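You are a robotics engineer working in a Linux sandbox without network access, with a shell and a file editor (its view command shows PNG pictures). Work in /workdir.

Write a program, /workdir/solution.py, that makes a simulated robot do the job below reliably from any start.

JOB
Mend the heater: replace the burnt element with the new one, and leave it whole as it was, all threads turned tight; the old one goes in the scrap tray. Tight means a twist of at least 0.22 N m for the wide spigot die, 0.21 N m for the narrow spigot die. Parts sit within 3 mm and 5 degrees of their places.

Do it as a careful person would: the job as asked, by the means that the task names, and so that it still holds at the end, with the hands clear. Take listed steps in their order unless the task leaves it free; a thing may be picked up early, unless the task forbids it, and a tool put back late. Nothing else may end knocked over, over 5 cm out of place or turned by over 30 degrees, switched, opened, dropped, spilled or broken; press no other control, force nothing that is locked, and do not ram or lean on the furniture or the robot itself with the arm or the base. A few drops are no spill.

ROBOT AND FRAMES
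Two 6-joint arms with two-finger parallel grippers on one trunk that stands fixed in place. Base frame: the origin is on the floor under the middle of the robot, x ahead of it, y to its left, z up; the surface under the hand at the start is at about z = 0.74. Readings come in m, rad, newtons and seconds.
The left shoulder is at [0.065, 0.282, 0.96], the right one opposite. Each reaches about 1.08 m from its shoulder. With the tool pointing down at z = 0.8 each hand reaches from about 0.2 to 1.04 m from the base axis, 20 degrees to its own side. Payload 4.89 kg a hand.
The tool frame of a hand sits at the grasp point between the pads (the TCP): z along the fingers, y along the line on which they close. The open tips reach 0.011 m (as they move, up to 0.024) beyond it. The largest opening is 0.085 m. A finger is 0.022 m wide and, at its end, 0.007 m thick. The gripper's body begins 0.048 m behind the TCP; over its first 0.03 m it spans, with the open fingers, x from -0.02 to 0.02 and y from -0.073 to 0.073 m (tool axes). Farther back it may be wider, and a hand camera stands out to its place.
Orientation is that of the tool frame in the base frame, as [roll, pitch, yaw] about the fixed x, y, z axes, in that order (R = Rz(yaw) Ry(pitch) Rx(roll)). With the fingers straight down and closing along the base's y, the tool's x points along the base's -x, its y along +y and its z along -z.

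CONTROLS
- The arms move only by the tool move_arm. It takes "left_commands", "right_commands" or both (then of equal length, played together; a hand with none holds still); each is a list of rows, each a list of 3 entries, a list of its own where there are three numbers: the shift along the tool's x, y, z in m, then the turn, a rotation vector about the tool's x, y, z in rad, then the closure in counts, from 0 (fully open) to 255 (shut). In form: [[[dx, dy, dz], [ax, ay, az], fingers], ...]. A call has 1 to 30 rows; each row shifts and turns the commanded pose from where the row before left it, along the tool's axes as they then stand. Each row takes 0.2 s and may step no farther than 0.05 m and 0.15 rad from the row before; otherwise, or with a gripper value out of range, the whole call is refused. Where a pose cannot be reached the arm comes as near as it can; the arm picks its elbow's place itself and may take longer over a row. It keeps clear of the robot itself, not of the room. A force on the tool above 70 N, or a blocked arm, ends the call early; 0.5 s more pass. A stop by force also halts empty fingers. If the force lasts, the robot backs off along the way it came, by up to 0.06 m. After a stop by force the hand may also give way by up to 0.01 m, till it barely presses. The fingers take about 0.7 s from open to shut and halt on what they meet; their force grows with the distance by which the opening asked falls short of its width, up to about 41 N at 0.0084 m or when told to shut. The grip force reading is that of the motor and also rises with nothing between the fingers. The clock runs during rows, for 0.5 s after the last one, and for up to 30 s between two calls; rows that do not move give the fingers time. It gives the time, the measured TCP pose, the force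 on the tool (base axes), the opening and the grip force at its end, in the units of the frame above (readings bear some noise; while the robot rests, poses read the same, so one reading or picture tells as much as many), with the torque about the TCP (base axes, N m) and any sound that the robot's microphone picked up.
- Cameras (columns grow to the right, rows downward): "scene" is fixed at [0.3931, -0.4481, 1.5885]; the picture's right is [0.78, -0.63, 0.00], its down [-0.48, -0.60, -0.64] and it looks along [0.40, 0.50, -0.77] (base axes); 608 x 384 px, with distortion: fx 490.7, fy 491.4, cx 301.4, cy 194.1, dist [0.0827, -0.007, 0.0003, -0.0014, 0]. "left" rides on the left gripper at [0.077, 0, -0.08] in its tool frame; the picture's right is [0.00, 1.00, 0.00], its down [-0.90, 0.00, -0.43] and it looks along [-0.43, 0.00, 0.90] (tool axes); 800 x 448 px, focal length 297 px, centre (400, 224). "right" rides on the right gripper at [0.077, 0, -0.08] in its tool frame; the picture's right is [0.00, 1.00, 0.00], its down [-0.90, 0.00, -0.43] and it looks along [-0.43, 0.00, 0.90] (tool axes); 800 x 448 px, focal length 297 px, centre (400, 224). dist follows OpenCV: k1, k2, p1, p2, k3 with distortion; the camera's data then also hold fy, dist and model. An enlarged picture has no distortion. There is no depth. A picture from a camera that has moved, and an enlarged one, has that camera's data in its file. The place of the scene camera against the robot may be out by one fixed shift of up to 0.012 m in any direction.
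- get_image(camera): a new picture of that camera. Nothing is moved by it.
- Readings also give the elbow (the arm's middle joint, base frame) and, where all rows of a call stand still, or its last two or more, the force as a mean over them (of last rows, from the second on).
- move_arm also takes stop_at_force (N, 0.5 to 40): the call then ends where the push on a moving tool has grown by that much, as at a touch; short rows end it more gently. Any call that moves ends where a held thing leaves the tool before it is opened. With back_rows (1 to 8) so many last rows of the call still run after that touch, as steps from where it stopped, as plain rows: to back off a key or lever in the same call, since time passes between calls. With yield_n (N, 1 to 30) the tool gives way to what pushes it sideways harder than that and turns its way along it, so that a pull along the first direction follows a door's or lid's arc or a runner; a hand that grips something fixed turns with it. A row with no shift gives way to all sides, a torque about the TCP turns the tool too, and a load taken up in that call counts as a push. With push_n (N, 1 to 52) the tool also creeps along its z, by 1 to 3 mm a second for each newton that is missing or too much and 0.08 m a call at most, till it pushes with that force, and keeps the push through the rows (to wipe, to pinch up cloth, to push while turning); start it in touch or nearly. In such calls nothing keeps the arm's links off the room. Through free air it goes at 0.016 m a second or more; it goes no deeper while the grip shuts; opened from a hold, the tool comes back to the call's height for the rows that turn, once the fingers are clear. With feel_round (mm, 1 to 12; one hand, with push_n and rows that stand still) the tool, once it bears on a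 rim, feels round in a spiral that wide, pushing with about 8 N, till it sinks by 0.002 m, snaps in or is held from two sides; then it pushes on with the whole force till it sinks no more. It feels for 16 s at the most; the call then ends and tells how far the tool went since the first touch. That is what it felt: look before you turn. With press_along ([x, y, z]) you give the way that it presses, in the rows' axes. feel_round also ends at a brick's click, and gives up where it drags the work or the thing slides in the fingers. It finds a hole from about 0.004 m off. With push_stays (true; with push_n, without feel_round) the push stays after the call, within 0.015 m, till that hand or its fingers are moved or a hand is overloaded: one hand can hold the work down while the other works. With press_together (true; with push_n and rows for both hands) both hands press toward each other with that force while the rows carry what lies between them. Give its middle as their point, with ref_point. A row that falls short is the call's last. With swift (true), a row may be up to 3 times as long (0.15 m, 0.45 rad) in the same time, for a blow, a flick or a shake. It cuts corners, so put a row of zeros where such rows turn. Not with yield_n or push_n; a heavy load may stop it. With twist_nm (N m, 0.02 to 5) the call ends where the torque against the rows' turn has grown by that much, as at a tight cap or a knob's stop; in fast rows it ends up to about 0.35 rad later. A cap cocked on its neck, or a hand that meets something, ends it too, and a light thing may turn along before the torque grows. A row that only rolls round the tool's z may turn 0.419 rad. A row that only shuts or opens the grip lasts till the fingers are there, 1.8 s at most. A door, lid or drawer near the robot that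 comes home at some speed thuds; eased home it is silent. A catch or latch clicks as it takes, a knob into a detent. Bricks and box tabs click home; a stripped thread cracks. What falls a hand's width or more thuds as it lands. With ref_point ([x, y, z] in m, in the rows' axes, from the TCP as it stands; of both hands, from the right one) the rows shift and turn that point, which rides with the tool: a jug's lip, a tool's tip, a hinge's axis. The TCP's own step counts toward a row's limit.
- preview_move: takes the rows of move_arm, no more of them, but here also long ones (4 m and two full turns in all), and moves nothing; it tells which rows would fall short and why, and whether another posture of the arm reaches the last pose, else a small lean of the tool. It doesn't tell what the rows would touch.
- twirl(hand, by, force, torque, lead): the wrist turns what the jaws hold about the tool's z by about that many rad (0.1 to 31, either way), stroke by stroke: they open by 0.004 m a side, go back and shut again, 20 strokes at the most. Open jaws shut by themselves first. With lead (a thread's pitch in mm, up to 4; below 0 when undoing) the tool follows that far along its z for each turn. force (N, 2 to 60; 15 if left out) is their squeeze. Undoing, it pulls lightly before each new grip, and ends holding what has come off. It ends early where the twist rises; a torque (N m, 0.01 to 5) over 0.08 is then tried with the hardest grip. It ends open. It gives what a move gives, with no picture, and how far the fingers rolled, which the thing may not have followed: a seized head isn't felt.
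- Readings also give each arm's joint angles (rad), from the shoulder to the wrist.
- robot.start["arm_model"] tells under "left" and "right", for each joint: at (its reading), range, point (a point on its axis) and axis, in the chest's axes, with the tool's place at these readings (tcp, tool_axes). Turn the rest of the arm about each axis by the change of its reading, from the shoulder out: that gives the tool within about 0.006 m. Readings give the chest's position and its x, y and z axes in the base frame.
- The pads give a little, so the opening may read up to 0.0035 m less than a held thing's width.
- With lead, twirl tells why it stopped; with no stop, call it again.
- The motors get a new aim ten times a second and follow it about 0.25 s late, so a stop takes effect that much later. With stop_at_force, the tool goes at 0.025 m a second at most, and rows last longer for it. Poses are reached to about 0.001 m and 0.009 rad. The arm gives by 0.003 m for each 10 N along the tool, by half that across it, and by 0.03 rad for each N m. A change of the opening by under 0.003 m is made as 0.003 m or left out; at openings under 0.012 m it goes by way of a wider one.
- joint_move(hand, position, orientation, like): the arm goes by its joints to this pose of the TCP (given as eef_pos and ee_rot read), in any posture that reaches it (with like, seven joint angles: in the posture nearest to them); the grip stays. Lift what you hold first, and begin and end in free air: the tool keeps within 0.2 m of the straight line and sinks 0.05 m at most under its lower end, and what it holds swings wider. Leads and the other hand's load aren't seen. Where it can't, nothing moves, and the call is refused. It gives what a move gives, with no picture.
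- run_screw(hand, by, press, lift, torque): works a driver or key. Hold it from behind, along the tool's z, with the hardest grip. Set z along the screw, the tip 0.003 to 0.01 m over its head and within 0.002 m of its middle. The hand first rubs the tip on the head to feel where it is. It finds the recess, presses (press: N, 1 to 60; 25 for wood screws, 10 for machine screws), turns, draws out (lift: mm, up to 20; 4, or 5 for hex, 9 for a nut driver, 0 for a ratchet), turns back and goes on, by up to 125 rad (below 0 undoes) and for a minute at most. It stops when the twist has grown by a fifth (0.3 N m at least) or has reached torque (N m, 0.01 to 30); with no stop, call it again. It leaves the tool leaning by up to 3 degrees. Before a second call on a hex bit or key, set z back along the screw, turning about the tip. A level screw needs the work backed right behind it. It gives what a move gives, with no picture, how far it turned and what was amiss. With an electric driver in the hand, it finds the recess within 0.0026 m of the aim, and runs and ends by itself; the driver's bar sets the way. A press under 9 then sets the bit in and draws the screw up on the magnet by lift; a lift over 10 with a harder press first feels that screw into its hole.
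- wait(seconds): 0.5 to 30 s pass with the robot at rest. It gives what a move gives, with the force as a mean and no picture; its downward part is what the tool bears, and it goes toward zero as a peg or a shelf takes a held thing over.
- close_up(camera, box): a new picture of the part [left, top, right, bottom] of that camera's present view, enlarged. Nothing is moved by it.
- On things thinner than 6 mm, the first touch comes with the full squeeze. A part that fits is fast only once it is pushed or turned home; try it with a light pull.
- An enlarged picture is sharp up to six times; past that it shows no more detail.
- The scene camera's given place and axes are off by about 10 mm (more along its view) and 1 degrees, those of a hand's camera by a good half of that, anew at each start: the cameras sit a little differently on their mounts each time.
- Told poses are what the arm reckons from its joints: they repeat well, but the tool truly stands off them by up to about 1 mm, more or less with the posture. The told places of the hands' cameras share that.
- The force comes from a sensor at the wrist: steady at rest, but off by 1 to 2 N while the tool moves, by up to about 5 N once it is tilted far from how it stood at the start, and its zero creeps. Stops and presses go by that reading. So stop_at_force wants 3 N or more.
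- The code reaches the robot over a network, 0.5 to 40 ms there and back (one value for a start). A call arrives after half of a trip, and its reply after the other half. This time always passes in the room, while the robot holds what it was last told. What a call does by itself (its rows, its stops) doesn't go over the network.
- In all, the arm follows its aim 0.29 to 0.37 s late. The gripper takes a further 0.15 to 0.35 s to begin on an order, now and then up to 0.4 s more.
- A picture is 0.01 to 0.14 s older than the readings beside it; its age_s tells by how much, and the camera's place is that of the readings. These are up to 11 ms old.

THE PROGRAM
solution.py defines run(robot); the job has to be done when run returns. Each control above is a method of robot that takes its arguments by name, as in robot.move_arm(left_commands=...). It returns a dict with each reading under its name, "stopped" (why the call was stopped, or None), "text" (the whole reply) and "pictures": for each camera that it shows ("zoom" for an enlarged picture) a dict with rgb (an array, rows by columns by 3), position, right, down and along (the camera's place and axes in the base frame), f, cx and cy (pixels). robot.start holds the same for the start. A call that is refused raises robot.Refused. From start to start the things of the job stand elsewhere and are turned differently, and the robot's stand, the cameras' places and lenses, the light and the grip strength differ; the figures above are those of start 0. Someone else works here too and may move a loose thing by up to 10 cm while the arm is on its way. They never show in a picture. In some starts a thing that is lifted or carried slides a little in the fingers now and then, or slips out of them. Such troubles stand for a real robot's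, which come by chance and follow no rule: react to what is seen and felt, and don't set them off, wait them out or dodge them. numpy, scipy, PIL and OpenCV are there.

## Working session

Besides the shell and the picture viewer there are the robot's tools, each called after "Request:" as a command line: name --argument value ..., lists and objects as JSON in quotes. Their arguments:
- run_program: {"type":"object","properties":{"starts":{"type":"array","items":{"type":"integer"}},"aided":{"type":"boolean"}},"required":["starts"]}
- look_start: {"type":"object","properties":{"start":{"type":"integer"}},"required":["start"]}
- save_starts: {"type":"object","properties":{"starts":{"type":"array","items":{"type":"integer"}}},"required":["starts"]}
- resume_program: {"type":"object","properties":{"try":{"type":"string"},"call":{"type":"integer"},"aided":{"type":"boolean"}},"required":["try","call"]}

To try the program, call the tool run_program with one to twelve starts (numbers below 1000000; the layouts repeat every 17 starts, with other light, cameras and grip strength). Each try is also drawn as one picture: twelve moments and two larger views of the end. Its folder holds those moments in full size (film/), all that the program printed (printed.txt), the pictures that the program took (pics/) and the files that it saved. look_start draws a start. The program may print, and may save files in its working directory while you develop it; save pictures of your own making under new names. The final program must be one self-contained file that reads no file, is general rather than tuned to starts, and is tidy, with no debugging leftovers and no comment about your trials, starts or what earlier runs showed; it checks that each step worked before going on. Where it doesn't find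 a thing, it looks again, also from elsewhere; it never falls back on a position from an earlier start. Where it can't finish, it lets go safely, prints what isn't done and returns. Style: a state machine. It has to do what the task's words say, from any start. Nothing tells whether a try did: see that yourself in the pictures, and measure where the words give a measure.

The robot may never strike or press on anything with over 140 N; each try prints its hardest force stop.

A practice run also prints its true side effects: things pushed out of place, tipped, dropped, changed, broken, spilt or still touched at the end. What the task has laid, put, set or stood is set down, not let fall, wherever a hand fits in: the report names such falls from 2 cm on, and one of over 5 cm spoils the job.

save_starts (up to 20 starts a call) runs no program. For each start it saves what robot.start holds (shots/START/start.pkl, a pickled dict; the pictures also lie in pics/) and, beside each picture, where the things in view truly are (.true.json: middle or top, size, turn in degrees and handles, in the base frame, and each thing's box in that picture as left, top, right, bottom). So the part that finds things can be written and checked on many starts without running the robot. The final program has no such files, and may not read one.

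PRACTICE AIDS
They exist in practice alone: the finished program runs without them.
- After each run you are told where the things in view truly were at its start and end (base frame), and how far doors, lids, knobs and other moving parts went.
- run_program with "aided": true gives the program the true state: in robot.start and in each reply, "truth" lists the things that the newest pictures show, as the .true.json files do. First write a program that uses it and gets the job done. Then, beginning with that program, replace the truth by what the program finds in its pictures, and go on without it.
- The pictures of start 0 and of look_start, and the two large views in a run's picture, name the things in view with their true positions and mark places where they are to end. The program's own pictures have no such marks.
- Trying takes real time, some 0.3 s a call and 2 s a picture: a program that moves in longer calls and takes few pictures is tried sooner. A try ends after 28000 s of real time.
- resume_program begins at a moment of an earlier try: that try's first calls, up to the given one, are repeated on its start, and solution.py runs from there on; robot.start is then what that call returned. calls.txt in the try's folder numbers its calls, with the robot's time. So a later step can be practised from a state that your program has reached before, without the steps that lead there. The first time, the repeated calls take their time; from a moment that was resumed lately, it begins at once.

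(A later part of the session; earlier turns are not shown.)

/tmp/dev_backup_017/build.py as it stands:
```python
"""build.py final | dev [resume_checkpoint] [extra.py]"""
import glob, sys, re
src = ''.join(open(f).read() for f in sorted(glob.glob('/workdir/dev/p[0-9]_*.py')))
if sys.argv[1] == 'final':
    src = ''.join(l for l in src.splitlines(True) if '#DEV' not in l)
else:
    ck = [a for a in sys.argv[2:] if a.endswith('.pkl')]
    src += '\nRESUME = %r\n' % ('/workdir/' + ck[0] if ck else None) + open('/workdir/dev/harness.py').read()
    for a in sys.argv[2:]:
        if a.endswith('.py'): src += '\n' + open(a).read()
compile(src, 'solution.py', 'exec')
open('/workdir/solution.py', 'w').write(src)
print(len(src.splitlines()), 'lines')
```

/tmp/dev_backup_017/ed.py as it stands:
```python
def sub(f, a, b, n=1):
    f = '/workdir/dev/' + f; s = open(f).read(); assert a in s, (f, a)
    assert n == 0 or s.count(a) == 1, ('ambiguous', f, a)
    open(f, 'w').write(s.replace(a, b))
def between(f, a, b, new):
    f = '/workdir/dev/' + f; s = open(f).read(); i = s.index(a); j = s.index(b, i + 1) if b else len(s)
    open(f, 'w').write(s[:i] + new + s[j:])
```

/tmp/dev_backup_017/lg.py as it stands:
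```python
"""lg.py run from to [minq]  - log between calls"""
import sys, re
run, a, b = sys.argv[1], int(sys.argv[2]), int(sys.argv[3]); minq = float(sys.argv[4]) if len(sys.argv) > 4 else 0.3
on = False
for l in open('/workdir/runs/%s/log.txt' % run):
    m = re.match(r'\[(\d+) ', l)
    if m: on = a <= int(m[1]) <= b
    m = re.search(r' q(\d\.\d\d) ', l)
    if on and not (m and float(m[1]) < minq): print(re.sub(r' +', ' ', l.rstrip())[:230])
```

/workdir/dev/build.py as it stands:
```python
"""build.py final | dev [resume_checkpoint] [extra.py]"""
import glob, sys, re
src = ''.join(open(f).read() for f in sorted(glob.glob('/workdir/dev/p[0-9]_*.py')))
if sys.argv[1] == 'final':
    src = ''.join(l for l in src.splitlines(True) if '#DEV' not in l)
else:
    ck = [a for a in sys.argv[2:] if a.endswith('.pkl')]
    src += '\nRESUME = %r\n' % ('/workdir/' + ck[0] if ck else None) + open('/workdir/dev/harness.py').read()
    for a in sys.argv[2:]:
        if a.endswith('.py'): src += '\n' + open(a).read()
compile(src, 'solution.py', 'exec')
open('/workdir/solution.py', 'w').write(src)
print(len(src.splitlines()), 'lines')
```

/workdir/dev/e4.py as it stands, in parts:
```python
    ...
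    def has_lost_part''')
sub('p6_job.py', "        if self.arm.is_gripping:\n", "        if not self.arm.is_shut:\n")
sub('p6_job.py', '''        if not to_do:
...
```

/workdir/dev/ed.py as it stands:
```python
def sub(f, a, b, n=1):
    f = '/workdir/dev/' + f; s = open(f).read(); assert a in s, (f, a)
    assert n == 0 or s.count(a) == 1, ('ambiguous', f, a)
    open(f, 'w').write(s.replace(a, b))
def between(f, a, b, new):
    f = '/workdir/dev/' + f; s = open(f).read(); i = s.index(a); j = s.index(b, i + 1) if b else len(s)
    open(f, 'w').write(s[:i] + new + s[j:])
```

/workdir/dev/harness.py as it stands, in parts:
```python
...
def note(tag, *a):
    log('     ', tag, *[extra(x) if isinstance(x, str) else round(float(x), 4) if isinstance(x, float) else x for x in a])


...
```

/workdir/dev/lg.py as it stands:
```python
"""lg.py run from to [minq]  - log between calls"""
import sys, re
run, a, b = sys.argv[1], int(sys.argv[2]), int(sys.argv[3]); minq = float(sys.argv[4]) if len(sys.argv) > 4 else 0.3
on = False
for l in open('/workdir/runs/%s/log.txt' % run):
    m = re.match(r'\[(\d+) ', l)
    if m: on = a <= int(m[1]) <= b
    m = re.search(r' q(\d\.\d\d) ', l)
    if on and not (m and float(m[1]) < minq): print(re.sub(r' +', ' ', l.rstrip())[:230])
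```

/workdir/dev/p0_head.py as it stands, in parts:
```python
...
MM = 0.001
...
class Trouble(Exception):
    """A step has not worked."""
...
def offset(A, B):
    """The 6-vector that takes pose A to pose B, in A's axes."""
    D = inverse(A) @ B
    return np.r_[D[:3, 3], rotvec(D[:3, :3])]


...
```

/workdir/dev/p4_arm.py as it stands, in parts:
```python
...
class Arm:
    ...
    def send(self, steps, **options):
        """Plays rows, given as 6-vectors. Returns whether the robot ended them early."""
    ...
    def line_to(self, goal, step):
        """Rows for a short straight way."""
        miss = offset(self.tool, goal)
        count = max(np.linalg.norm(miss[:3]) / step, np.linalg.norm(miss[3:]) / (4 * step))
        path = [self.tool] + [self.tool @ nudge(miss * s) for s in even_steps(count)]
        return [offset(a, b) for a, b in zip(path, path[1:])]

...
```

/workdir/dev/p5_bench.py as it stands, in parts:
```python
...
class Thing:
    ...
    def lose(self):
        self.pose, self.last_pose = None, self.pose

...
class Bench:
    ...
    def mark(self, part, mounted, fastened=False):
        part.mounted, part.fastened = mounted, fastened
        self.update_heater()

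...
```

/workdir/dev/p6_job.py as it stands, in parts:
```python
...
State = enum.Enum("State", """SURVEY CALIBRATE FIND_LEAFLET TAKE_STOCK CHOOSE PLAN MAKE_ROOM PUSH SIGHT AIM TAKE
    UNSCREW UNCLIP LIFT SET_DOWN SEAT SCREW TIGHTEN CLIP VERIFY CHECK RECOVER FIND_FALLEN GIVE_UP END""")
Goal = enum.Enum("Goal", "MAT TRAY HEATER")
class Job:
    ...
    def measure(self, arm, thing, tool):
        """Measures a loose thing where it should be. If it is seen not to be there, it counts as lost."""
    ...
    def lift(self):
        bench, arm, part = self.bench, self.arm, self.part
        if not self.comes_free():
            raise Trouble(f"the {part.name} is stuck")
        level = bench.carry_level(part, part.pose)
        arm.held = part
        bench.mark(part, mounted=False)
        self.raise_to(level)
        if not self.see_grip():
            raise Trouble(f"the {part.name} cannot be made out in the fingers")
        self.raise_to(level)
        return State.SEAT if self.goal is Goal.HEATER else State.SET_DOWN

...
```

```bash
cd /workdir/dev && mkdir -p bak034 && cp p[0-9]_*.py bak034/ && python3 - <<'E'
from ed import *
sub('p6_job.py', '''                    bench.mark(part, mounted=False)
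                    part.lose()
                raise Trouble(f"the {part.name} does not sit on its seat")''', '''                    bench.mark(part, mounted=False)
                    self.measure(arm, part, arm.tool)
                raise Trouble(f"the {part.name} does not sit on its seat")''')
E
cat > exp_seat.py <<'E'
# dev only: put the new element in again and again; log where the tool really is
EXP = types.SimpleNamespace(n=0, goal=None, job=None)
_settle, _lower = Arm.settle, Arm.lower
def err(arm):
    j = EXP.job
    T, G = arm.tool @ arm.grip, EXP.goal @ arm.grip
    return (offset(G, T) * 1000).round(1)
def settle(self, goal):
    if not (self.held and EXP.job.goal is Goal.HEATER): return _settle(self, goal)
    EXP.goal = goal
    for _ in range(3):
        note('settle', err(self))
        miss = offset(self.tool, goal)
        if np.linalg.norm(miss[:3]) < 0.25 * MM and np.linalg.norm(miss[3:]) < 0.003: break
        self.send(self.line_to(goal, 0.012))
    note('settled', err(self), self.force, self.torque)
def lower(self, height, slowly):
    r = _lower(self, height, slowly)
    if self.held and EXP.job.goal is Goal.HEATER: note('lowered', err(self), self.force, self.torque)
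    return r
_bear = Arm.bear_down
def bear_down(self, force, zero):
    _bear(self, force, zero)
    if self.held: note('borne', err(self), self.force, self.torque)
Arm.settle, Arm.lower, Arm.bear_down = settle, lower, bear_down
MOST_MOVES = 200
def on_state(job, state):
    EXP.job = job
    if state is State.CHOOSE and job.bench.new.finished:
        EXP.n += 1
        job.troubles.clear(); job.failures.clear()
        if EXP.n >= 6: raise SystemExit('experiment over')
        job.bench.new.finished = False
E
cd .. && python3 dev/build.py dev /workdir/dev/exp_seat.py
```

```text
2273 lines
```

Request:
run_program --starts '[300,301,302,303,304,305,306,307,308,309,310,311]' --aided true

```text
start 300: the program ran to its end; ended at 861 s after 626 calls; force stops 0; side effects: none; picture: runs/035_start300/film.png
truly, at the start (base frame, m): element middle [0.791, -0.267, 0.76], turned -47.0 degrees; flat plate half middle [0.734, 0.013, 0.799], turned -90.0 degrees; perforated heat shield middle [0.734, -0.078, 0.799], turned -90.0 degrees; wide spigot die middle [0.734, -0.01, 0.819], turned -90.0 degrees; narrow spigot die middle [0.734, 0.056, 0.819], turned -90.0 degrees; scrap top [0.649, -0.253, 0.754], turned -90.0 degrees; scrap tray middle [0.649, -0.253, 0.762], turned -90.0 degrees; grooved plate half middle [0.734, -0.009, 0.797], turned -90.0 degrees
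truly, at the end (base frame, m): element middle [0.734, -0.004, 0.796], turned -90.0 degrees; flat plate half middle [0.631, 0.247, 0.755], turned -90.0 degrees; perforated heat shield middle [0.63, -0.086, 0.761], turned -89.0 degrees; wide spigot die middle [0.629, 0.035, 0.765], turned 166.0 degrees; narrow spigot die middle [0.661, 0.124, 0.765], turned 165.0 degrees; burnt element middle [0.649, -0.251, 0.764], turned -90.0 degrees; scrap top [0.649, -0.253, 0.754], turned -90.0 degrees; grooved plate half middle [0.734, -0.009, 0.797], turned -90.0 degrees; rework kit board middle [0.744, -0.008, 0.765], turned -90.0 degrees; rework kit leaflet middle [1.017, -0.004, 0.873], turned -90.0 degrees; scrap tray middle [0.649, -0.253, 0.762], turned -90.0 degrees
[626] done: calls 626 sim 860.8 real 1252

start 301: the program ran to its end; ended at 1039 s after 684 calls; force stops 0; side effects: none; picture: runs/035_start301/film.png
truly, at the start (base frame, m): element middle [0.91, -0.18, 0.76], turned -77.0 degrees; flat plate half middle [0.884, 0.063, 0.799], turned -90.0 degrees; perforated heat shield middle [0.884, -0.028, 0.799], turned -90.0 degrees; wide spigot die middle [0.884, 0.04, 0.819], turned -90.0 degrees; narrow spigot die middle [0.884, 0.106, 0.819], turned -90.0 degrees; scrap top [0.799, -0.203, 0.754], turned -90.0 degrees; scrap tray middle [0.799, -0.203, 0.762], turned -90.0 degrees
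truly, at the end (base frame, m): element middle [0.883, 0.048, 0.796], turned -90.0 degrees; flat plate half middle [0.776, 0.302, 0.755], turned -89.0 degrees; perforated heat shield middle [0.78, -0.036, 0.761], turned -90.0 degrees; wide spigot die middle [0.779, 0.086, 0.765], turned 165.0 degrees; narrow spigot die middle [0.809, 0.175, 0.765], turned 164.0 degrees; burnt element middle [0.799, -0.202, 0.764], turned -90.0 degrees; scrap top [0.799, -0.203, 0.754], turned -90.0 degrees; grooved plate half middle [0.884, 0.041, 0.797], turned -90.0 degrees; rework kit board middle [0.894, 0.042, 0.765], turned -90.0 degrees; scrap tray middle [0.799, -0.203, 0.762], turned -90.0 degrees; rework kit leaflet middle [1.175, 0.058, 0.873], turned -89.0 degrees
[575] SEAT: the right hand has no clear way
[684] done: calls 684 sim 1038.7 real 1441

start 302: the program ran to its end; ended at 1235 s after 821 calls; force stops 0; side effects: none; picture: runs/035_start302/film.png
truly, at the start (base frame, m): element middle [0.775, -0.26, 0.76], turned -95.0 degrees; flat plate half middle [0.684, -0.037, 0.799], turned -90.0 degrees; perforated heat shield middle [0.684, -0.128, 0.799], turned -90.0 degrees; wide spigot die middle [0.684, -0.06, 0.819], turned -90.0 degrees; narrow spigot die middle [0.684, 0.006, 0.819], turned -90.0 degrees; scrap top [0.599, -0.303, 0.754], turned -90.0 degrees; scrap tray middle [0.599, -0.303, 0.762], turned -90.0 degrees; grooved plate half middle [0.684, -0.059, 0.797], turned -90.0 degrees; rework kit board middle [0.694, -0.058, 0.765], turned -90.0 degrees
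truly, at the end (base frame, m): element middle [0.684, -0.053, 0.796], turned -89.0 degrees; flat plate half middle [0.578, 0.202, 0.755], turned -89.0 degrees; perforated heat shield middle [0.578, -0.134, 0.761], turned -90.0 degrees; wide spigot die middle [0.579, -0.015, 0.765], turned 163.0 degrees; narrow spigot die middle [0.61, 0.074, 0.765], turned 163.0 degrees; burnt element middle [0.594, -0.303, 0.764], turned -87.0 degrees; scrap top [0.592, -0.304, 0.754], turned -87.0 degrees; grooved plate half middle [0.684, -0.059, 0.797], turned -89.0 degrees; rework kit board middle [0.694, -0.058, 0.765], turned -90.0 degrees; rework kit leaflet middle [0.975, -0.055, 0.873], turned -91.0 degrees; scrap tray middle [0.592, -0.304, 0.762], turned -87.0 degrees; bolt tub middle [0.674, 0.644, 0.755], turned -90.0 degrees
[277] SET_DOWN: the burnt element has slipped out of the fingers
[318] SET_DOWN: the burnt element has slipped out of the fingers
[340] AIM: the burnt element is not where it was
[747] SEAT: the right hand was stopped on its way
[821] done: calls 821 sim 1234.6 real 1895

start 303: the program ran to its end; ended at 277 s after 151 calls; force stops 0; side effects: rw narrow is still touched; picture: runs/035_start303/film.png
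truly, at the start (base frame, m): element middle [0.908, -0.249, 0.76], turned 164.0 degrees; flat plate half middle [0.734, 0.063, 0.799], turned -90.0 degrees; perforated heat shield middle [0.734, -0.028, 0.799], turned -90.0 degrees; wide spigot die middle [0.734, 0.04, 0.819], turned -90.0 degrees; narrow spigot die middle [0.734, 0.106, 0.819], turned -90.0 degrees; burnt element middle [0.734, 0.047, 0.796], turned -90.0 degrees; scrap top [0.639, 0.058, 0.754], turned 98.0 degrees; scrap tray middle [0.639, 0.058, 0.762], turned 98.0 degrees; grooved plate half middle [0.734, 0.041, 0.797], turned -90.0 degrees; rework kit board middle [0.744, 0.042, 0.765], turned -90.0 degrees
truly, at the end (base frame, m): element middle [0.908, -0.249, 0.76], turned 164.0 degrees; flat plate half middle [0.734, 0.063, 0.799], turned -89.0 degrees; perforated heat shield middle [0.736, -0.028, 0.799], turned -89.0 degrees; wide spigot die middle [0.735, 0.04, 0.819], turned -91.0 degrees; narrow spigot die middle [0.733, 0.106, 0.819], turned -169.0 degrees; burnt element middle [0.735, 0.047, 0.796], turned -89.0 degrees; scrap top [0.639, 0.058, 0.754], turned 98.0 degrees; grooved plate half middle [0.735, 0.041, 0.797], turned -89.0 degrees; rework kit board middle [0.744, 0.042, 0.765], turned -90.0 degrees; scrap tray middle [0.639, 0.058, 0.762], turned 98.0 degrees; rework kit leaflet middle [1.026, 0.031, 0.873], turned -91.0 degrees
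[84] UNSCREW: the narrow die does not turn
[100] UNSCREW: the narrow die does not turn
[117] UNSCREW: the narrow die does not turn
[134] UNSCREW: the narrow die does not turn
[151] UNSCREW: the narrow die does not turn
[151] done: calls 151 sim 277.1 real 430

start 304: the program ran to its end; ended at 1117 s after 765 calls; force stops 0; side effects: none; picture: runs/035_start304/film.png
truly, at the start (base frame, m): element middle [0.701, -0.263, 0.76], turned 78.0 degrees; flat plate half middle [0.634, 0.013, 0.799], turned -90.0 degrees; perforated heat shield middle [0.634, -0.078, 0.799], turned -90.0 degrees; wide spigot die middle [0.634, -0.01, 0.819], turned -90.0 degrees; narrow spigot die middle [0.634, 0.056, 0.819], turned -90.0 degrees; burnt element middle [0.634, -0.003, 0.796], turned -90.0 degrees; scrap top [0.549, -0.253, 0.754], turned -90.0 degrees; grooved plate half middle [0.634, -0.009, 0.797], turned -90.0 degrees; rework kit board middle [0.644, -0.008, 0.765], turned -90.0 degrees; scrap tray middle [0.549, -0.253, 0.762], turned -90.0 degrees
truly, at the end (base frame, m): element middle [0.634, -0.002, 0.796], turned -90.0 degrees; flat plate half middle [0.526, 0.253, 0.755], turned -89.0 degrees; perforated heat shield middle [0.53, -0.086, 0.761], turned -89.0 degrees; wide spigot die middle [0.529, 0.035, 0.765], turned 164.0 degrees; narrow spigot die middle [0.558, 0.125, 0.765], turned 162.0 degrees; burnt element middle [0.55, -0.252, 0.764], turned -90.0 degrees; scrap top [0.549, -0.253, 0.754], turned -90.0 degrees; grooved plate half middle [0.634, -0.009, 0.797], turned -90.0 degrees; rework kit board middle [0.644, -0.008, 0.765], turned -90.0 degrees; rework kit leaflet middle [0.914, -0.008, 0.873],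 turned -90.0 degrees; scrap tray middle [0.549, -0.253, 0.762], turned -90.0 degrees; bolt tub middle [0.624, 0.694, 0.755], turned -90.0 degrees
[308] TAKE: the new element is not before the fingers
[600] VERIFY: the new element does not sit on its seat
[682] SET_DOWN: the new element has slipped out of the fingers
[765] done: calls 765 sim 1117.0 real 1768

start 305: the program ran to its end; ended at 1374 s after 805 calls; force stops 0; side effects: rw element is still touched; picture: runs/035_start305/film.png
truly, at the start (base frame, m): element middle [0.727, -0.271, 0.76], turned -110.0 degrees; flat plate half middle [0.684, -0.037, 0.799], turned -90.0 degrees; perforated heat shield middle [0.684, -0.128, 0.799], turned -90.0 degrees; wide spigot die middle [0.684, -0.06, 0.819], turned -90.0 degrees; narrow spigot die middle [0.684, 0.006, 0.819], turned -90.0 degrees; scrap top [0.599, -0.303, 0.754], turned -90.0 degrees; scrap tray middle [0.599, -0.303, 0.762], turned -90.0 degrees; grooved plate half middle [0.684, -0.059, 0.797], turned -90.0 degrees; rework kit board middle [0.694, -0.058, 0.765], turned -90.0 degrees
truly, at the end (base frame, m): element middle [0.753, -0.237, 0.76], turned -95.0 degrees; flat plate half middle [0.58, 0.196, 0.755], turned -89.0 degrees; perforated heat shield middle [0.584, -0.143, 0.761], turned -90.0 degrees; wide spigot die middle [0.583, -0.021, 0.765], turned 164.0 degrees; narrow spigot die middle [0.613, 0.07, 0.765], turned 163.0 degrees; burnt element middle [0.604, -0.308, 0.764], turned -90.0 degrees; scrap top [0.603, -0.309, 0.754], turned -90.0 degrees; scrap tray middle [0.603, -0.309, 0.762], turned -90.0 degrees; rework kit board middle [0.698, -0.064, 0.765], turned -90.0 degrees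; grooved plate half middle [0.689, -0.066, 0.797], turned -90.0 degrees; rework kit leaflet middle [0.977, -0.047, 0.873], turned -89.0 degrees; bolt tub middle [0.674, 0.644, 0.755], turned -90.0 degrees
[618] TAKE: the new element is not before the fingers
[645] TAKE: the new element does not sit right in the fingers
[665] TAKE: the new element does not sit right in the fingers
[685] TAKE: the new element does not sit right in the fingers
[693] AIM: the new element is not where it was
[716] TAKE: the fingers have met something on their way to the new element
[731] TAKE: the fingers have met something on their way to the new element
[745] TAKE: the new element is not before the fingers
[771] TAKE: the new element does not sit right in the fingers
[779] AIM: the new element is not where it was
[805] TAKE: the new element does not sit right in the fingers
[805] done: calls 805 sim 1374.1 real 1881

start 306: the program ran to its end; ended at 1005 s after 693 calls; force stops 0; side effects: none; picture: runs/035_start306/film.png
truly, at the start (base frame, m): element middle [0.848, -0.273, 0.76], turned 107.0 degrees; flat plate half middle [0.784, 0.063, 0.799], turned -90.0 degrees; perforated heat shield middle [0.784, -0.028, 0.799], turned -90.0 degrees; wide spigot die middle [0.784, 0.04, 0.819], turned -90.0 degrees; narrow spigot die middle [0.784, 0.106, 0.819], turned -90.0 degrees; scrap top [0.699, -0.203, 0.754], turned -90.0 degrees; grooved plate half middle [0.784, 0.041, 0.797], turned -90.0 degrees; scrap tray middle [0.699, -0.203, 0.762], turned -90.0 degrees; rework kit board middle [0.794, 0.042, 0.765], turned -90.0 degrees
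truly, at the end (base frame, m): element middle [0.783, 0.047, 0.796], turned -90.0 degrees; flat plate half middle [0.675, 0.301, 0.755], turned -89.0 degrees; perforated heat shield middle [0.681, -0.037, 0.761], turned -90.0 degrees; wide spigot die middle [0.679, 0.085, 0.765], turned 164.0 degrees; narrow spigot die middle [0.709, 0.176, 0.765], turned 164.0 degrees; burnt element middle [0.7, -0.202, 0.764], turned -90.0 degrees; scrap top [0.699, -0.203, 0.754], turned -90.0 degrees; grooved plate half middle [0.784, 0.041, 0.797], turned -90.0 degrees; rework kit board middle [0.794, 0.042, 0.765], turned -90.0 degrees; scrap tray middle [0.699, -0.203, 0.762], turned -90.0 degrees; rework kit leaflet middle [1.083, 0.067, 0.873], turned -89.0 degrees
[249] LIFT: the flat plate has slipped out of the fingers
[408] TAKE: the new element is not before the fingers
[693] done: calls 693 sim 1005.4 real 1483

start 307: the program ran to its end; ended at 980 s after 657 calls; force stops 0; side effects: none; picture: runs/035_start307/film.png
truly, at the start (base frame, m): element middle [0.747, -0.241, 0.76], turned 87.0 degrees; flat plate half middle [0.684, 0.063, 0.799], turned -90.0 degrees; perforated heat shield middle [0.684, -0.028, 0.799], turned -90.0 degrees; wide spigot die middle [0.684, 0.04, 0.819], turned -90.0 degrees; narrow spigot die middle [0.684, 0.106, 0.819], turned -90.0 degrees; burnt element middle [0.684, 0.047, 0.796], turned -90.0 degrees; scrap top [0.599, -0.203, 0.754], turned -90.0 degrees; scrap tray middle [0.599, -0.203, 0.762], turned -90.0 degrees; grooved plate half middle [0.684, 0.041, 0.797], turned -90.0 degrees; rework kit board middle [0.694, 0.042, 0.765], turned -90.0 degrees
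truly, at the end (base frame, m): element middle [0.684, 0.048, 0.796], turned -90.0 degrees; flat plate half middle [0.576, 0.302, 0.755], turned -89.0 degrees; perforated heat shield middle [0.581, -0.035, 0.761], turned -90.0 degrees; wide spigot die middle [0.579, 0.085, 0.765], turned 164.0 degrees; narrow spigot die middle [0.609, 0.176, 0.765], turned 164.0 degrees; burnt element middle [0.6, -0.202, 0.764], turned -90.0 degrees; scrap top [0.599, -0.203, 0.754], turned -90.0 degrees; grooved plate half middle [0.684, 0.041, 0.797], turned -90.0 degrees; rework kit board middle [0.694, 0.042, 0.765], turned -90.0 degrees; rework kit leaflet middle [0.977, 0.079, 0.873], turned -90.0 degrees; scrap tray middle [0.599, -0.203, 0.762], turned -90.0 degrees
[314] TAKE: the new element does not sit right in the fingers
[657] done: calls 657 sim 979.7 real 1398

start 308: the program ran to its end; ended at 293 s after 148 calls; force stops 0; side effects: rw lower was pushed out of place; picture: runs/035_start308/film.png
truly, at the start (base frame, m): element middle [0.84, -0.266, 0.757], turned 126.0 degrees; flat plate half middle [0.634, 0.063, 0.799], turned -90.0 degrees; perforated heat shield middle [0.634, -0.028, 0.799], turned -90.0 degrees; wide spigot die middle [0.634, 0.04, 0.819], turned -90.0 degrees; narrow spigot die middle [0.634, 0.106, 0.819], turned -90.0 degrees; burnt element middle [0.634, 0.048, 0.796], turned -90.0 degrees; scrap top [0.549, -0.203, 0.754], turned -90.0 degrees; scrap tray middle [0.549, -0.203, 0.762], turned -90.0 degrees; grooved plate half middle [0.634, 0.041, 0.797], turned -90.0 degrees; rework kit board middle [0.644, 0.042, 0.765], turned -90.0 degrees
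truly, at the end (base frame, m): element middle [0.84, -0.266, 0.757], turned 126.0 degrees; flat plate half middle [0.583, 0.076, 0.8], turned -127.0 degrees; perforated heat shield middle [0.53, 0.005, 0.775], turned -127.0 degrees; wide spigot die middle [0.566, 0.054, 0.813], turned -127.0 degrees; narrow spigot die middle [0.559, 0.175, 0.765], turned 166.0 degrees; burnt element middle [0.574, 0.065, 0.793], turned -126.0 degrees; scrap top [0.549, -0.203, 0.754], turned -90.0 degrees; grooved plate half middle [0.57, 0.059, 0.792], turned -127.0 degrees; rework kit board middle [0.644, 0.042, 0.765], turned -90.0 degrees; rework kit leaflet middle [0.925, 0.045, 0.873], turned -88.0 degrees; scrap tray middle [0.549, -0.203, 0.762], turned -90.0 degrees
[127] AIM: the heater does not look as it should
[132] AIM: the heater does not look as it should
[137] AIM: the heater does not look as it should
[142] AIM: the heater does not look as it should
[148] AIM: the heater does not look as it should
[148] done: calls 148 sim 293.3 real 494

start 309: the program ran to its end; ended at 914 s after 633 calls; force stops 0; side effects: none; picture: runs/035_start309/film.png
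truly, at the start (base frame, m): element middle [0.794, -0.267, 0.76], turned 70.0 degrees; flat plate half middle [0.684, 0.063, 0.799], turned -90.0 degrees; perforated heat shield middle [0.684, -0.028, 0.799], turned -90.0 degrees; wide spigot die middle [0.684, 0.04, 0.819], turned -90.0 degrees; narrow spigot die middle [0.684, 0.106, 0.819], turned -90.0 degrees; scrap top [0.599, -0.203, 0.754], turned -90.0 degrees; grooved plate half middle [0.684, 0.041, 0.797], turned -90.0 degrees; scrap tray middle [0.599, -0.203, 0.762], turned -90.0 degrees; rework kit board middle [0.694, 0.042, 0.765], turned -90.0 degrees
truly, at the end (base frame, m): element middle [0.684, 0.048, 0.796], turned -90.0 degrees; flat plate half middle [0.576, 0.302, 0.755], turned -89.0 degrees; perforated heat shield middle [0.579, -0.036, 0.761], turned -89.0 degrees; wide spigot die middle [0.579, 0.084, 0.765], turned 164.0 degrees; narrow spigot die middle [0.609, 0.175, 0.765], turned 164.0 degrees; burnt element middle [0.6, -0.203, 0.764], turned -90.0 degrees; scrap top [0.599, -0.203, 0.754], turned -90.0 degrees; grooved plate half middle [0.684, 0.041, 0.797], turned -90.0 degrees; rework kit board middle [0.694, 0.042, 0.765], turned -90.0 degrees; rework kit leaflet middle [0.972, 0.069, 0.873], turned -89.0 degrees; scrap tray middle [0.599, -0.203, 0.762], turned -90.0 degrees
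[633] done: calls 633 sim 913.9 real 1345

start 310: the program ran to its end; ended at 910 s after 626 calls; force stops 0; side effects: none; picture: runs/035_start310/film.png
truly, at the start (base frame, m): element middle [0.882, -0.26, 0.76], turned 36.0 degrees; flat plate half middle [0.734, 0.063, 0.799], turned -90.0 degrees; perforated heat shield middle [0.734, -0.028, 0.799], turned -90.0 degrees; wide spigot die middle [0.734, 0.04, 0.819], turned -90.0 degrees; narrow spigot die middle [0.734, 0.106, 0.819], turned -90.0 degrees; scrap top [0.649, -0.203, 0.754], turned -90.0 degrees; scrap tray middle [0.649, -0.203, 0.762], turned -90.0 degrees; grooved plate half middle [0.734, 0.041, 0.797], turned -90.0 degrees; rework kit board middle [0.744, 0.042, 0.765], turned -90.0 degrees
truly, at the end (base frame, m): element middle [0.735, 0.048, 0.796], turned -90.0 degrees; flat plate half middle [0.625, 0.302, 0.755], turned -90.0 degrees; perforated heat shield middle [0.63, -0.034, 0.761], turned -89.0 degrees; wide spigot die middle [0.628, 0.085, 0.765], turned 162.0 degrees; narrow spigot die middle [0.658, 0.175, 0.765], turned 163.0 degrees; burnt element middle [0.649, -0.202, 0.764], turned -90.0 degrees; scrap top [0.649, -0.203, 0.754], turned -90.0 degrees; grooved plate half middle [0.734, 0.041, 0.797], turned -90.0 degrees; rework kit board middle [0.744, 0.042, 0.765], turned -90.0 degrees; rework kit leaflet middle [1.022, 0.067, 0.873], turned -88.0 degrees; scrap tray middle [0.649, -0.203, 0.762], turned -90.0 degrees
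[626] done: calls 626 sim 909.7 real 1315

start 311: the program ran to its end; ended at 865 s after 632 calls; force stops 0; side effects: none; picture: runs/035_start311/film.png
truly, at the start (base frame, m): element middle [0.77, -0.255, 0.76], turned 62.0 degrees; flat plate half middle [0.734, 0.063, 0.799], turned -90.0 degrees; perforated heat shield middle [0.734, -0.028, 0.799], turned -90.0 degrees; wide spigot die middle [0.734, 0.04, 0.819], turned -90.0 degrees; narrow spigot die middle [0.734, 0.106, 0.819], turned -90.0 degrees; burnt element middle [0.734, 0.048, 0.796], turned -90.0 degrees; scrap top [0.649, -0.203, 0.754], turned -90.0 degrees; scrap tray middle [0.649, -0.203, 0.762], turned -90.0 degrees; grooved plate half middle [0.734, 0.041, 0.797], turned -90.0 degrees; rework kit board middle [0.744, 0.042, 0.765], turned -90.0 degrees
truly, at the end (base frame, m): element middle [0.735, 0.048, 0.796], turned -89.0 degrees; flat plate half middle [0.627, 0.302, 0.755], turned -89.0 degrees; perforated heat shield middle [0.63, -0.035, 0.761], turned -89.0 degrees; wide spigot die middle [0.629, 0.085, 0.765], turned 164.0 degrees; narrow spigot die middle [0.66, 0.176, 0.765], turned 163.0 degrees; burnt element middle [0.65, -0.202, 0.764], turned -91.0 degrees; scrap top [0.649, -0.203, 0.754], turned -90.0 degrees; grooved plate half middle [0.735, 0.042, 0.797], turned -89.0 degrees; rework kit board middle [0.744, 0.042, 0.765], turned -90.0 degrees; rework kit leaflet middle [1.02, 0.028, 0.873], turned -90.0 degrees; scrap tray middle [0.649, -0.203, 0.762], turned -90.0 degrees
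[632] done: calls 632 sim 865.2 real 1261
```

```bash
cd /workdir && echo == 303; python3 dev/lg.py 035_start303 60 120 0.4 | cut -c1-200; echo == 308; python3 dev/lg.py 035_start308 60 128 0.4 | cut -c1-200 | head -70
```

```text
== 303
[70 t146 r275] CHOOSE None None right
[70 t146 r276] PLAN narrow die MAT right
[70 t146 r276] AIM narrow die MAT left
 fit p26 heater IN_FIXTURE q0.72 s0.74 (733.9 40.3 780.1 | 0.0 0.0 90.0) d=[ 0.2 0.1 -0. 0. 0. 0.4] col=[203 169 114]
[74 t155 r284] TAKE narrow die MAT left
[83 t167 r296] UNSCREW narrow die MAT left
>>> UNSCREW: the narrow die does not turn
[84 t168 r300] RECOVER narrow die MAT left
[87 t173 r307] TAKE_STOCK narrow die MAT left
[87 t173 r307] CHOOSE narrow die MAT left
[87 t173 r307] PLAN narrow die MAT left
[87 t173 r308] AIM narrow die MAT left
 truth flat plate half [0.734, 0.063, 0.799] -89.0 0 [0.794, 0.804]
 truth perforated heat shield [0.736, -0.028, 0.799] -89.0 0 [0.787, 0.81]
 truth wide spigot die [0.735, 0.04, 0.819] -91.0 0 [0.804, 0.834]
 truth narrow spigot die [0.733, 0.106, 0.819] -170.0 0 [0.804, 0.834]
 truth burnt element [0.735, 0.047, 0.796] -89.0 0 [0.784, 0.808]
 truth grooved plate half [0.735, 0.041, 0.797] -89.0 0 [0.78, 0.814]
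 fit p27 heater IN_FIXTURE q0.74 s0.74 (734.6 40.2 780.1 | -0.0 -0.0 91.0) d=[-0.1 -0.7 -0. -0. -0. 18.1] col=[207 173 119]
[90 t178 r314] TAKE narrow die MAT left
[99 t189 r324] UNSCREW narrow die MAT left
>>> UNSCREW: the narrow die does not turn
[100 t191 r328] RECOVER narrow die MAT left
[103 t195 r334] TAKE_STOCK narrow die MAT left
[103 t195 r335] CHOOSE narrow die MAT left
[103 t195 r335] PLAN narrow die MAT left
[103 t195 r336] AIM narrow die MAT left
 fit p28 heater IN_FIXTURE q0.71 s1.00 (734.5 40.4 780.1 | -0.0 -0.0 90.8) d=[ 0.2 0.1 -0. -0. -0. -3.6] col=[196 155 77]
[107 t205 r345] TAKE narrow die MAT left
[116 t217 r356] UNSCREW narrow die MAT left
>>> UNSCREW: the narrow die does not turn
[117 t220 r363] RECOVER narrow die MAT left
[120 t224 r370] TAKE_STOCK narrow die MAT left
[120 t224 r370] CHOOSE narrow die MAT left
[120 t224 r370] PLAN narrow die MAT left
[120 t224 r371] AIM narrow die MAT left
 truth burnt element [0.734, 0.047, 0.796] -89.0 0 [0.784, 0.808]
 fit p29 heater IN_FIXTURE q0.70 s1.00 (734.5 40.1 780.1 | -0.0 0.0 90.8) d=[-0.3 -0.1 0. -0. 0. 0.4] col=[171 135 66]
== 308
[63 t146 r303] TAKE narrow die MAT left
[72 t158 r312] UNSCREW narrow die MAT left
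 stroke 1.0903 -0.03
 stroke 5.9053 -0.05
 stroke 5.9113 -0.02
 stroke 5.9023 -0.01
 stroke 5.9113 -0.04
 stroke 5.9093 -0.01
 free? 0.7
[109 t226 r411] LIFT narrow die MAT left
 free? 0.7
 truth flat plate half [0.634, 0.064, 0.799] -90.0 0 [0.794, 0.804]
 truth perforated heat shield [0.635, -0.027, 0.799] -90.0 0 [0.787, 0.81]
 truth wide spigot die [0.634, 0.041, 0.819] -90.0 0 [0.804, 0.834]
 truth narrow spigot die [0.634, 0.106, 0.829] -133.0 1 [0.813, 0.844]
 truth grooved plate half [0.634, 0.042, 0.797] -90.0 0 [0.78, 0.814]
 fit p22 narrow die IN_GRIP q0.69 s0.66 (634.1 106.7 820.2 | -0.2 0.4 62.7) d=[-0.3 -0.7 -0.2 -1. 0.6 -0. ] col=[39 42 44]
 fit p22 narrow die SLID q0.69 s0.66 (634.1 106.6 820.1 | -0.4 0.6 62.7) d=[-0.4 -0.8 -0.3 -5.6 4.5 0.2] col=[39 42 44]
[112 t228 r415] SET_DOWN narrow die MAT left
 truth flat plate half [0.583, 0.079, 0.8] -125.0 16 [0.775, 0.825]
 truth perforated heat shield [0.532, 0.007, 0.775] -125.0 15 [0.758, 0.793]
 truth wide spigot die [0.567, 0.056, 0.813] -125.0 15 [0.793, 0.833]
 truth narrow spigot die [0.559, 0.17, 0.79] 168.0 25 [0.768, 0.812]
 truth burnt element [0.575, 0.067, 0.793] -125.0 15 [0.759, 0.827]
 truth grooved plate half [0.571, 0.062, 0.792] -125.0 15 [0.75, 0.835]
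 fit p23 narrow die SLID q0.76 s0.74 (559.0 163.3 776.1 | -25.2 -0.2 0.5) d=[ 0.3 3.9 -9.7 -148.1 -6.9 1.3] col=[35 37 36]
 fit p23 narrow die SLID q0.76 s0.74 (559.0 163.3 776.0 | -25.3 -0.2 0.5) d=[ 0.3 2. -3.2 -149.2 -6.9 1.3] col=[35 37 36]
 fit p23 narrow die SLID q0.41 s0.90 (559.2 176.3 781.5 | 29.1 0.0 0.2) d=[ 0.5 2. 1.2 200.6 -2.2 0.7] col=[26 28 29]
[120 t248 r452] VERIFY narrow die MAT left
 truth flat plate half [0.583, 0.076, 0.8] -127.0 15 [0.775, 0.824]
 truth perforated heat shield [0.53, 0.005, 0.775] -127.0 15 [0.758, 0.793]
 truth wide spigot die [0.566, 0.054, 0.813] -127.0 15 [0.793, 0.833]
 truth narrow spigot die [0.559, 0.175, 0.765] 166.0 0 [0.75, 0.78]
 truth burnt element [0.574, 0.065, 0.793] -126.0 15 [0.759, 0.826]
 truth grooved plate half [0.57, 0.059, 0.792] -127.0 15 [0.75, 0.834]
 fit p24,25 narrow die LEVEL q0.66 s0.98 (559.1 174.7 750.2 | 0.0 0.0 0.0) d=[ 0.5 -0.1 0.1 0. 0.1 0. ] col=[52 57 61]
 fit p24,25 narrow die ASKEW q0.66 s0.98 (559.1 174.7 750.3 | 0.0 0.1 -0.0) d=[ 0.5 -0.1 0.1 0.2 0.9 -0. ] col=[52 57 61]
[124 t251 r456] TAKE_STOCK narrow die MAT left
[124 t251 r456] CHOOSE narrow die MAT left
[124 t251 r456] PLAN wide die MAT left
[124 t251 r457] AIM wide die MAT left
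>>> AIM: the heater does not look as it should
[127 t256 r462] RECOVER wide die MAT left
```

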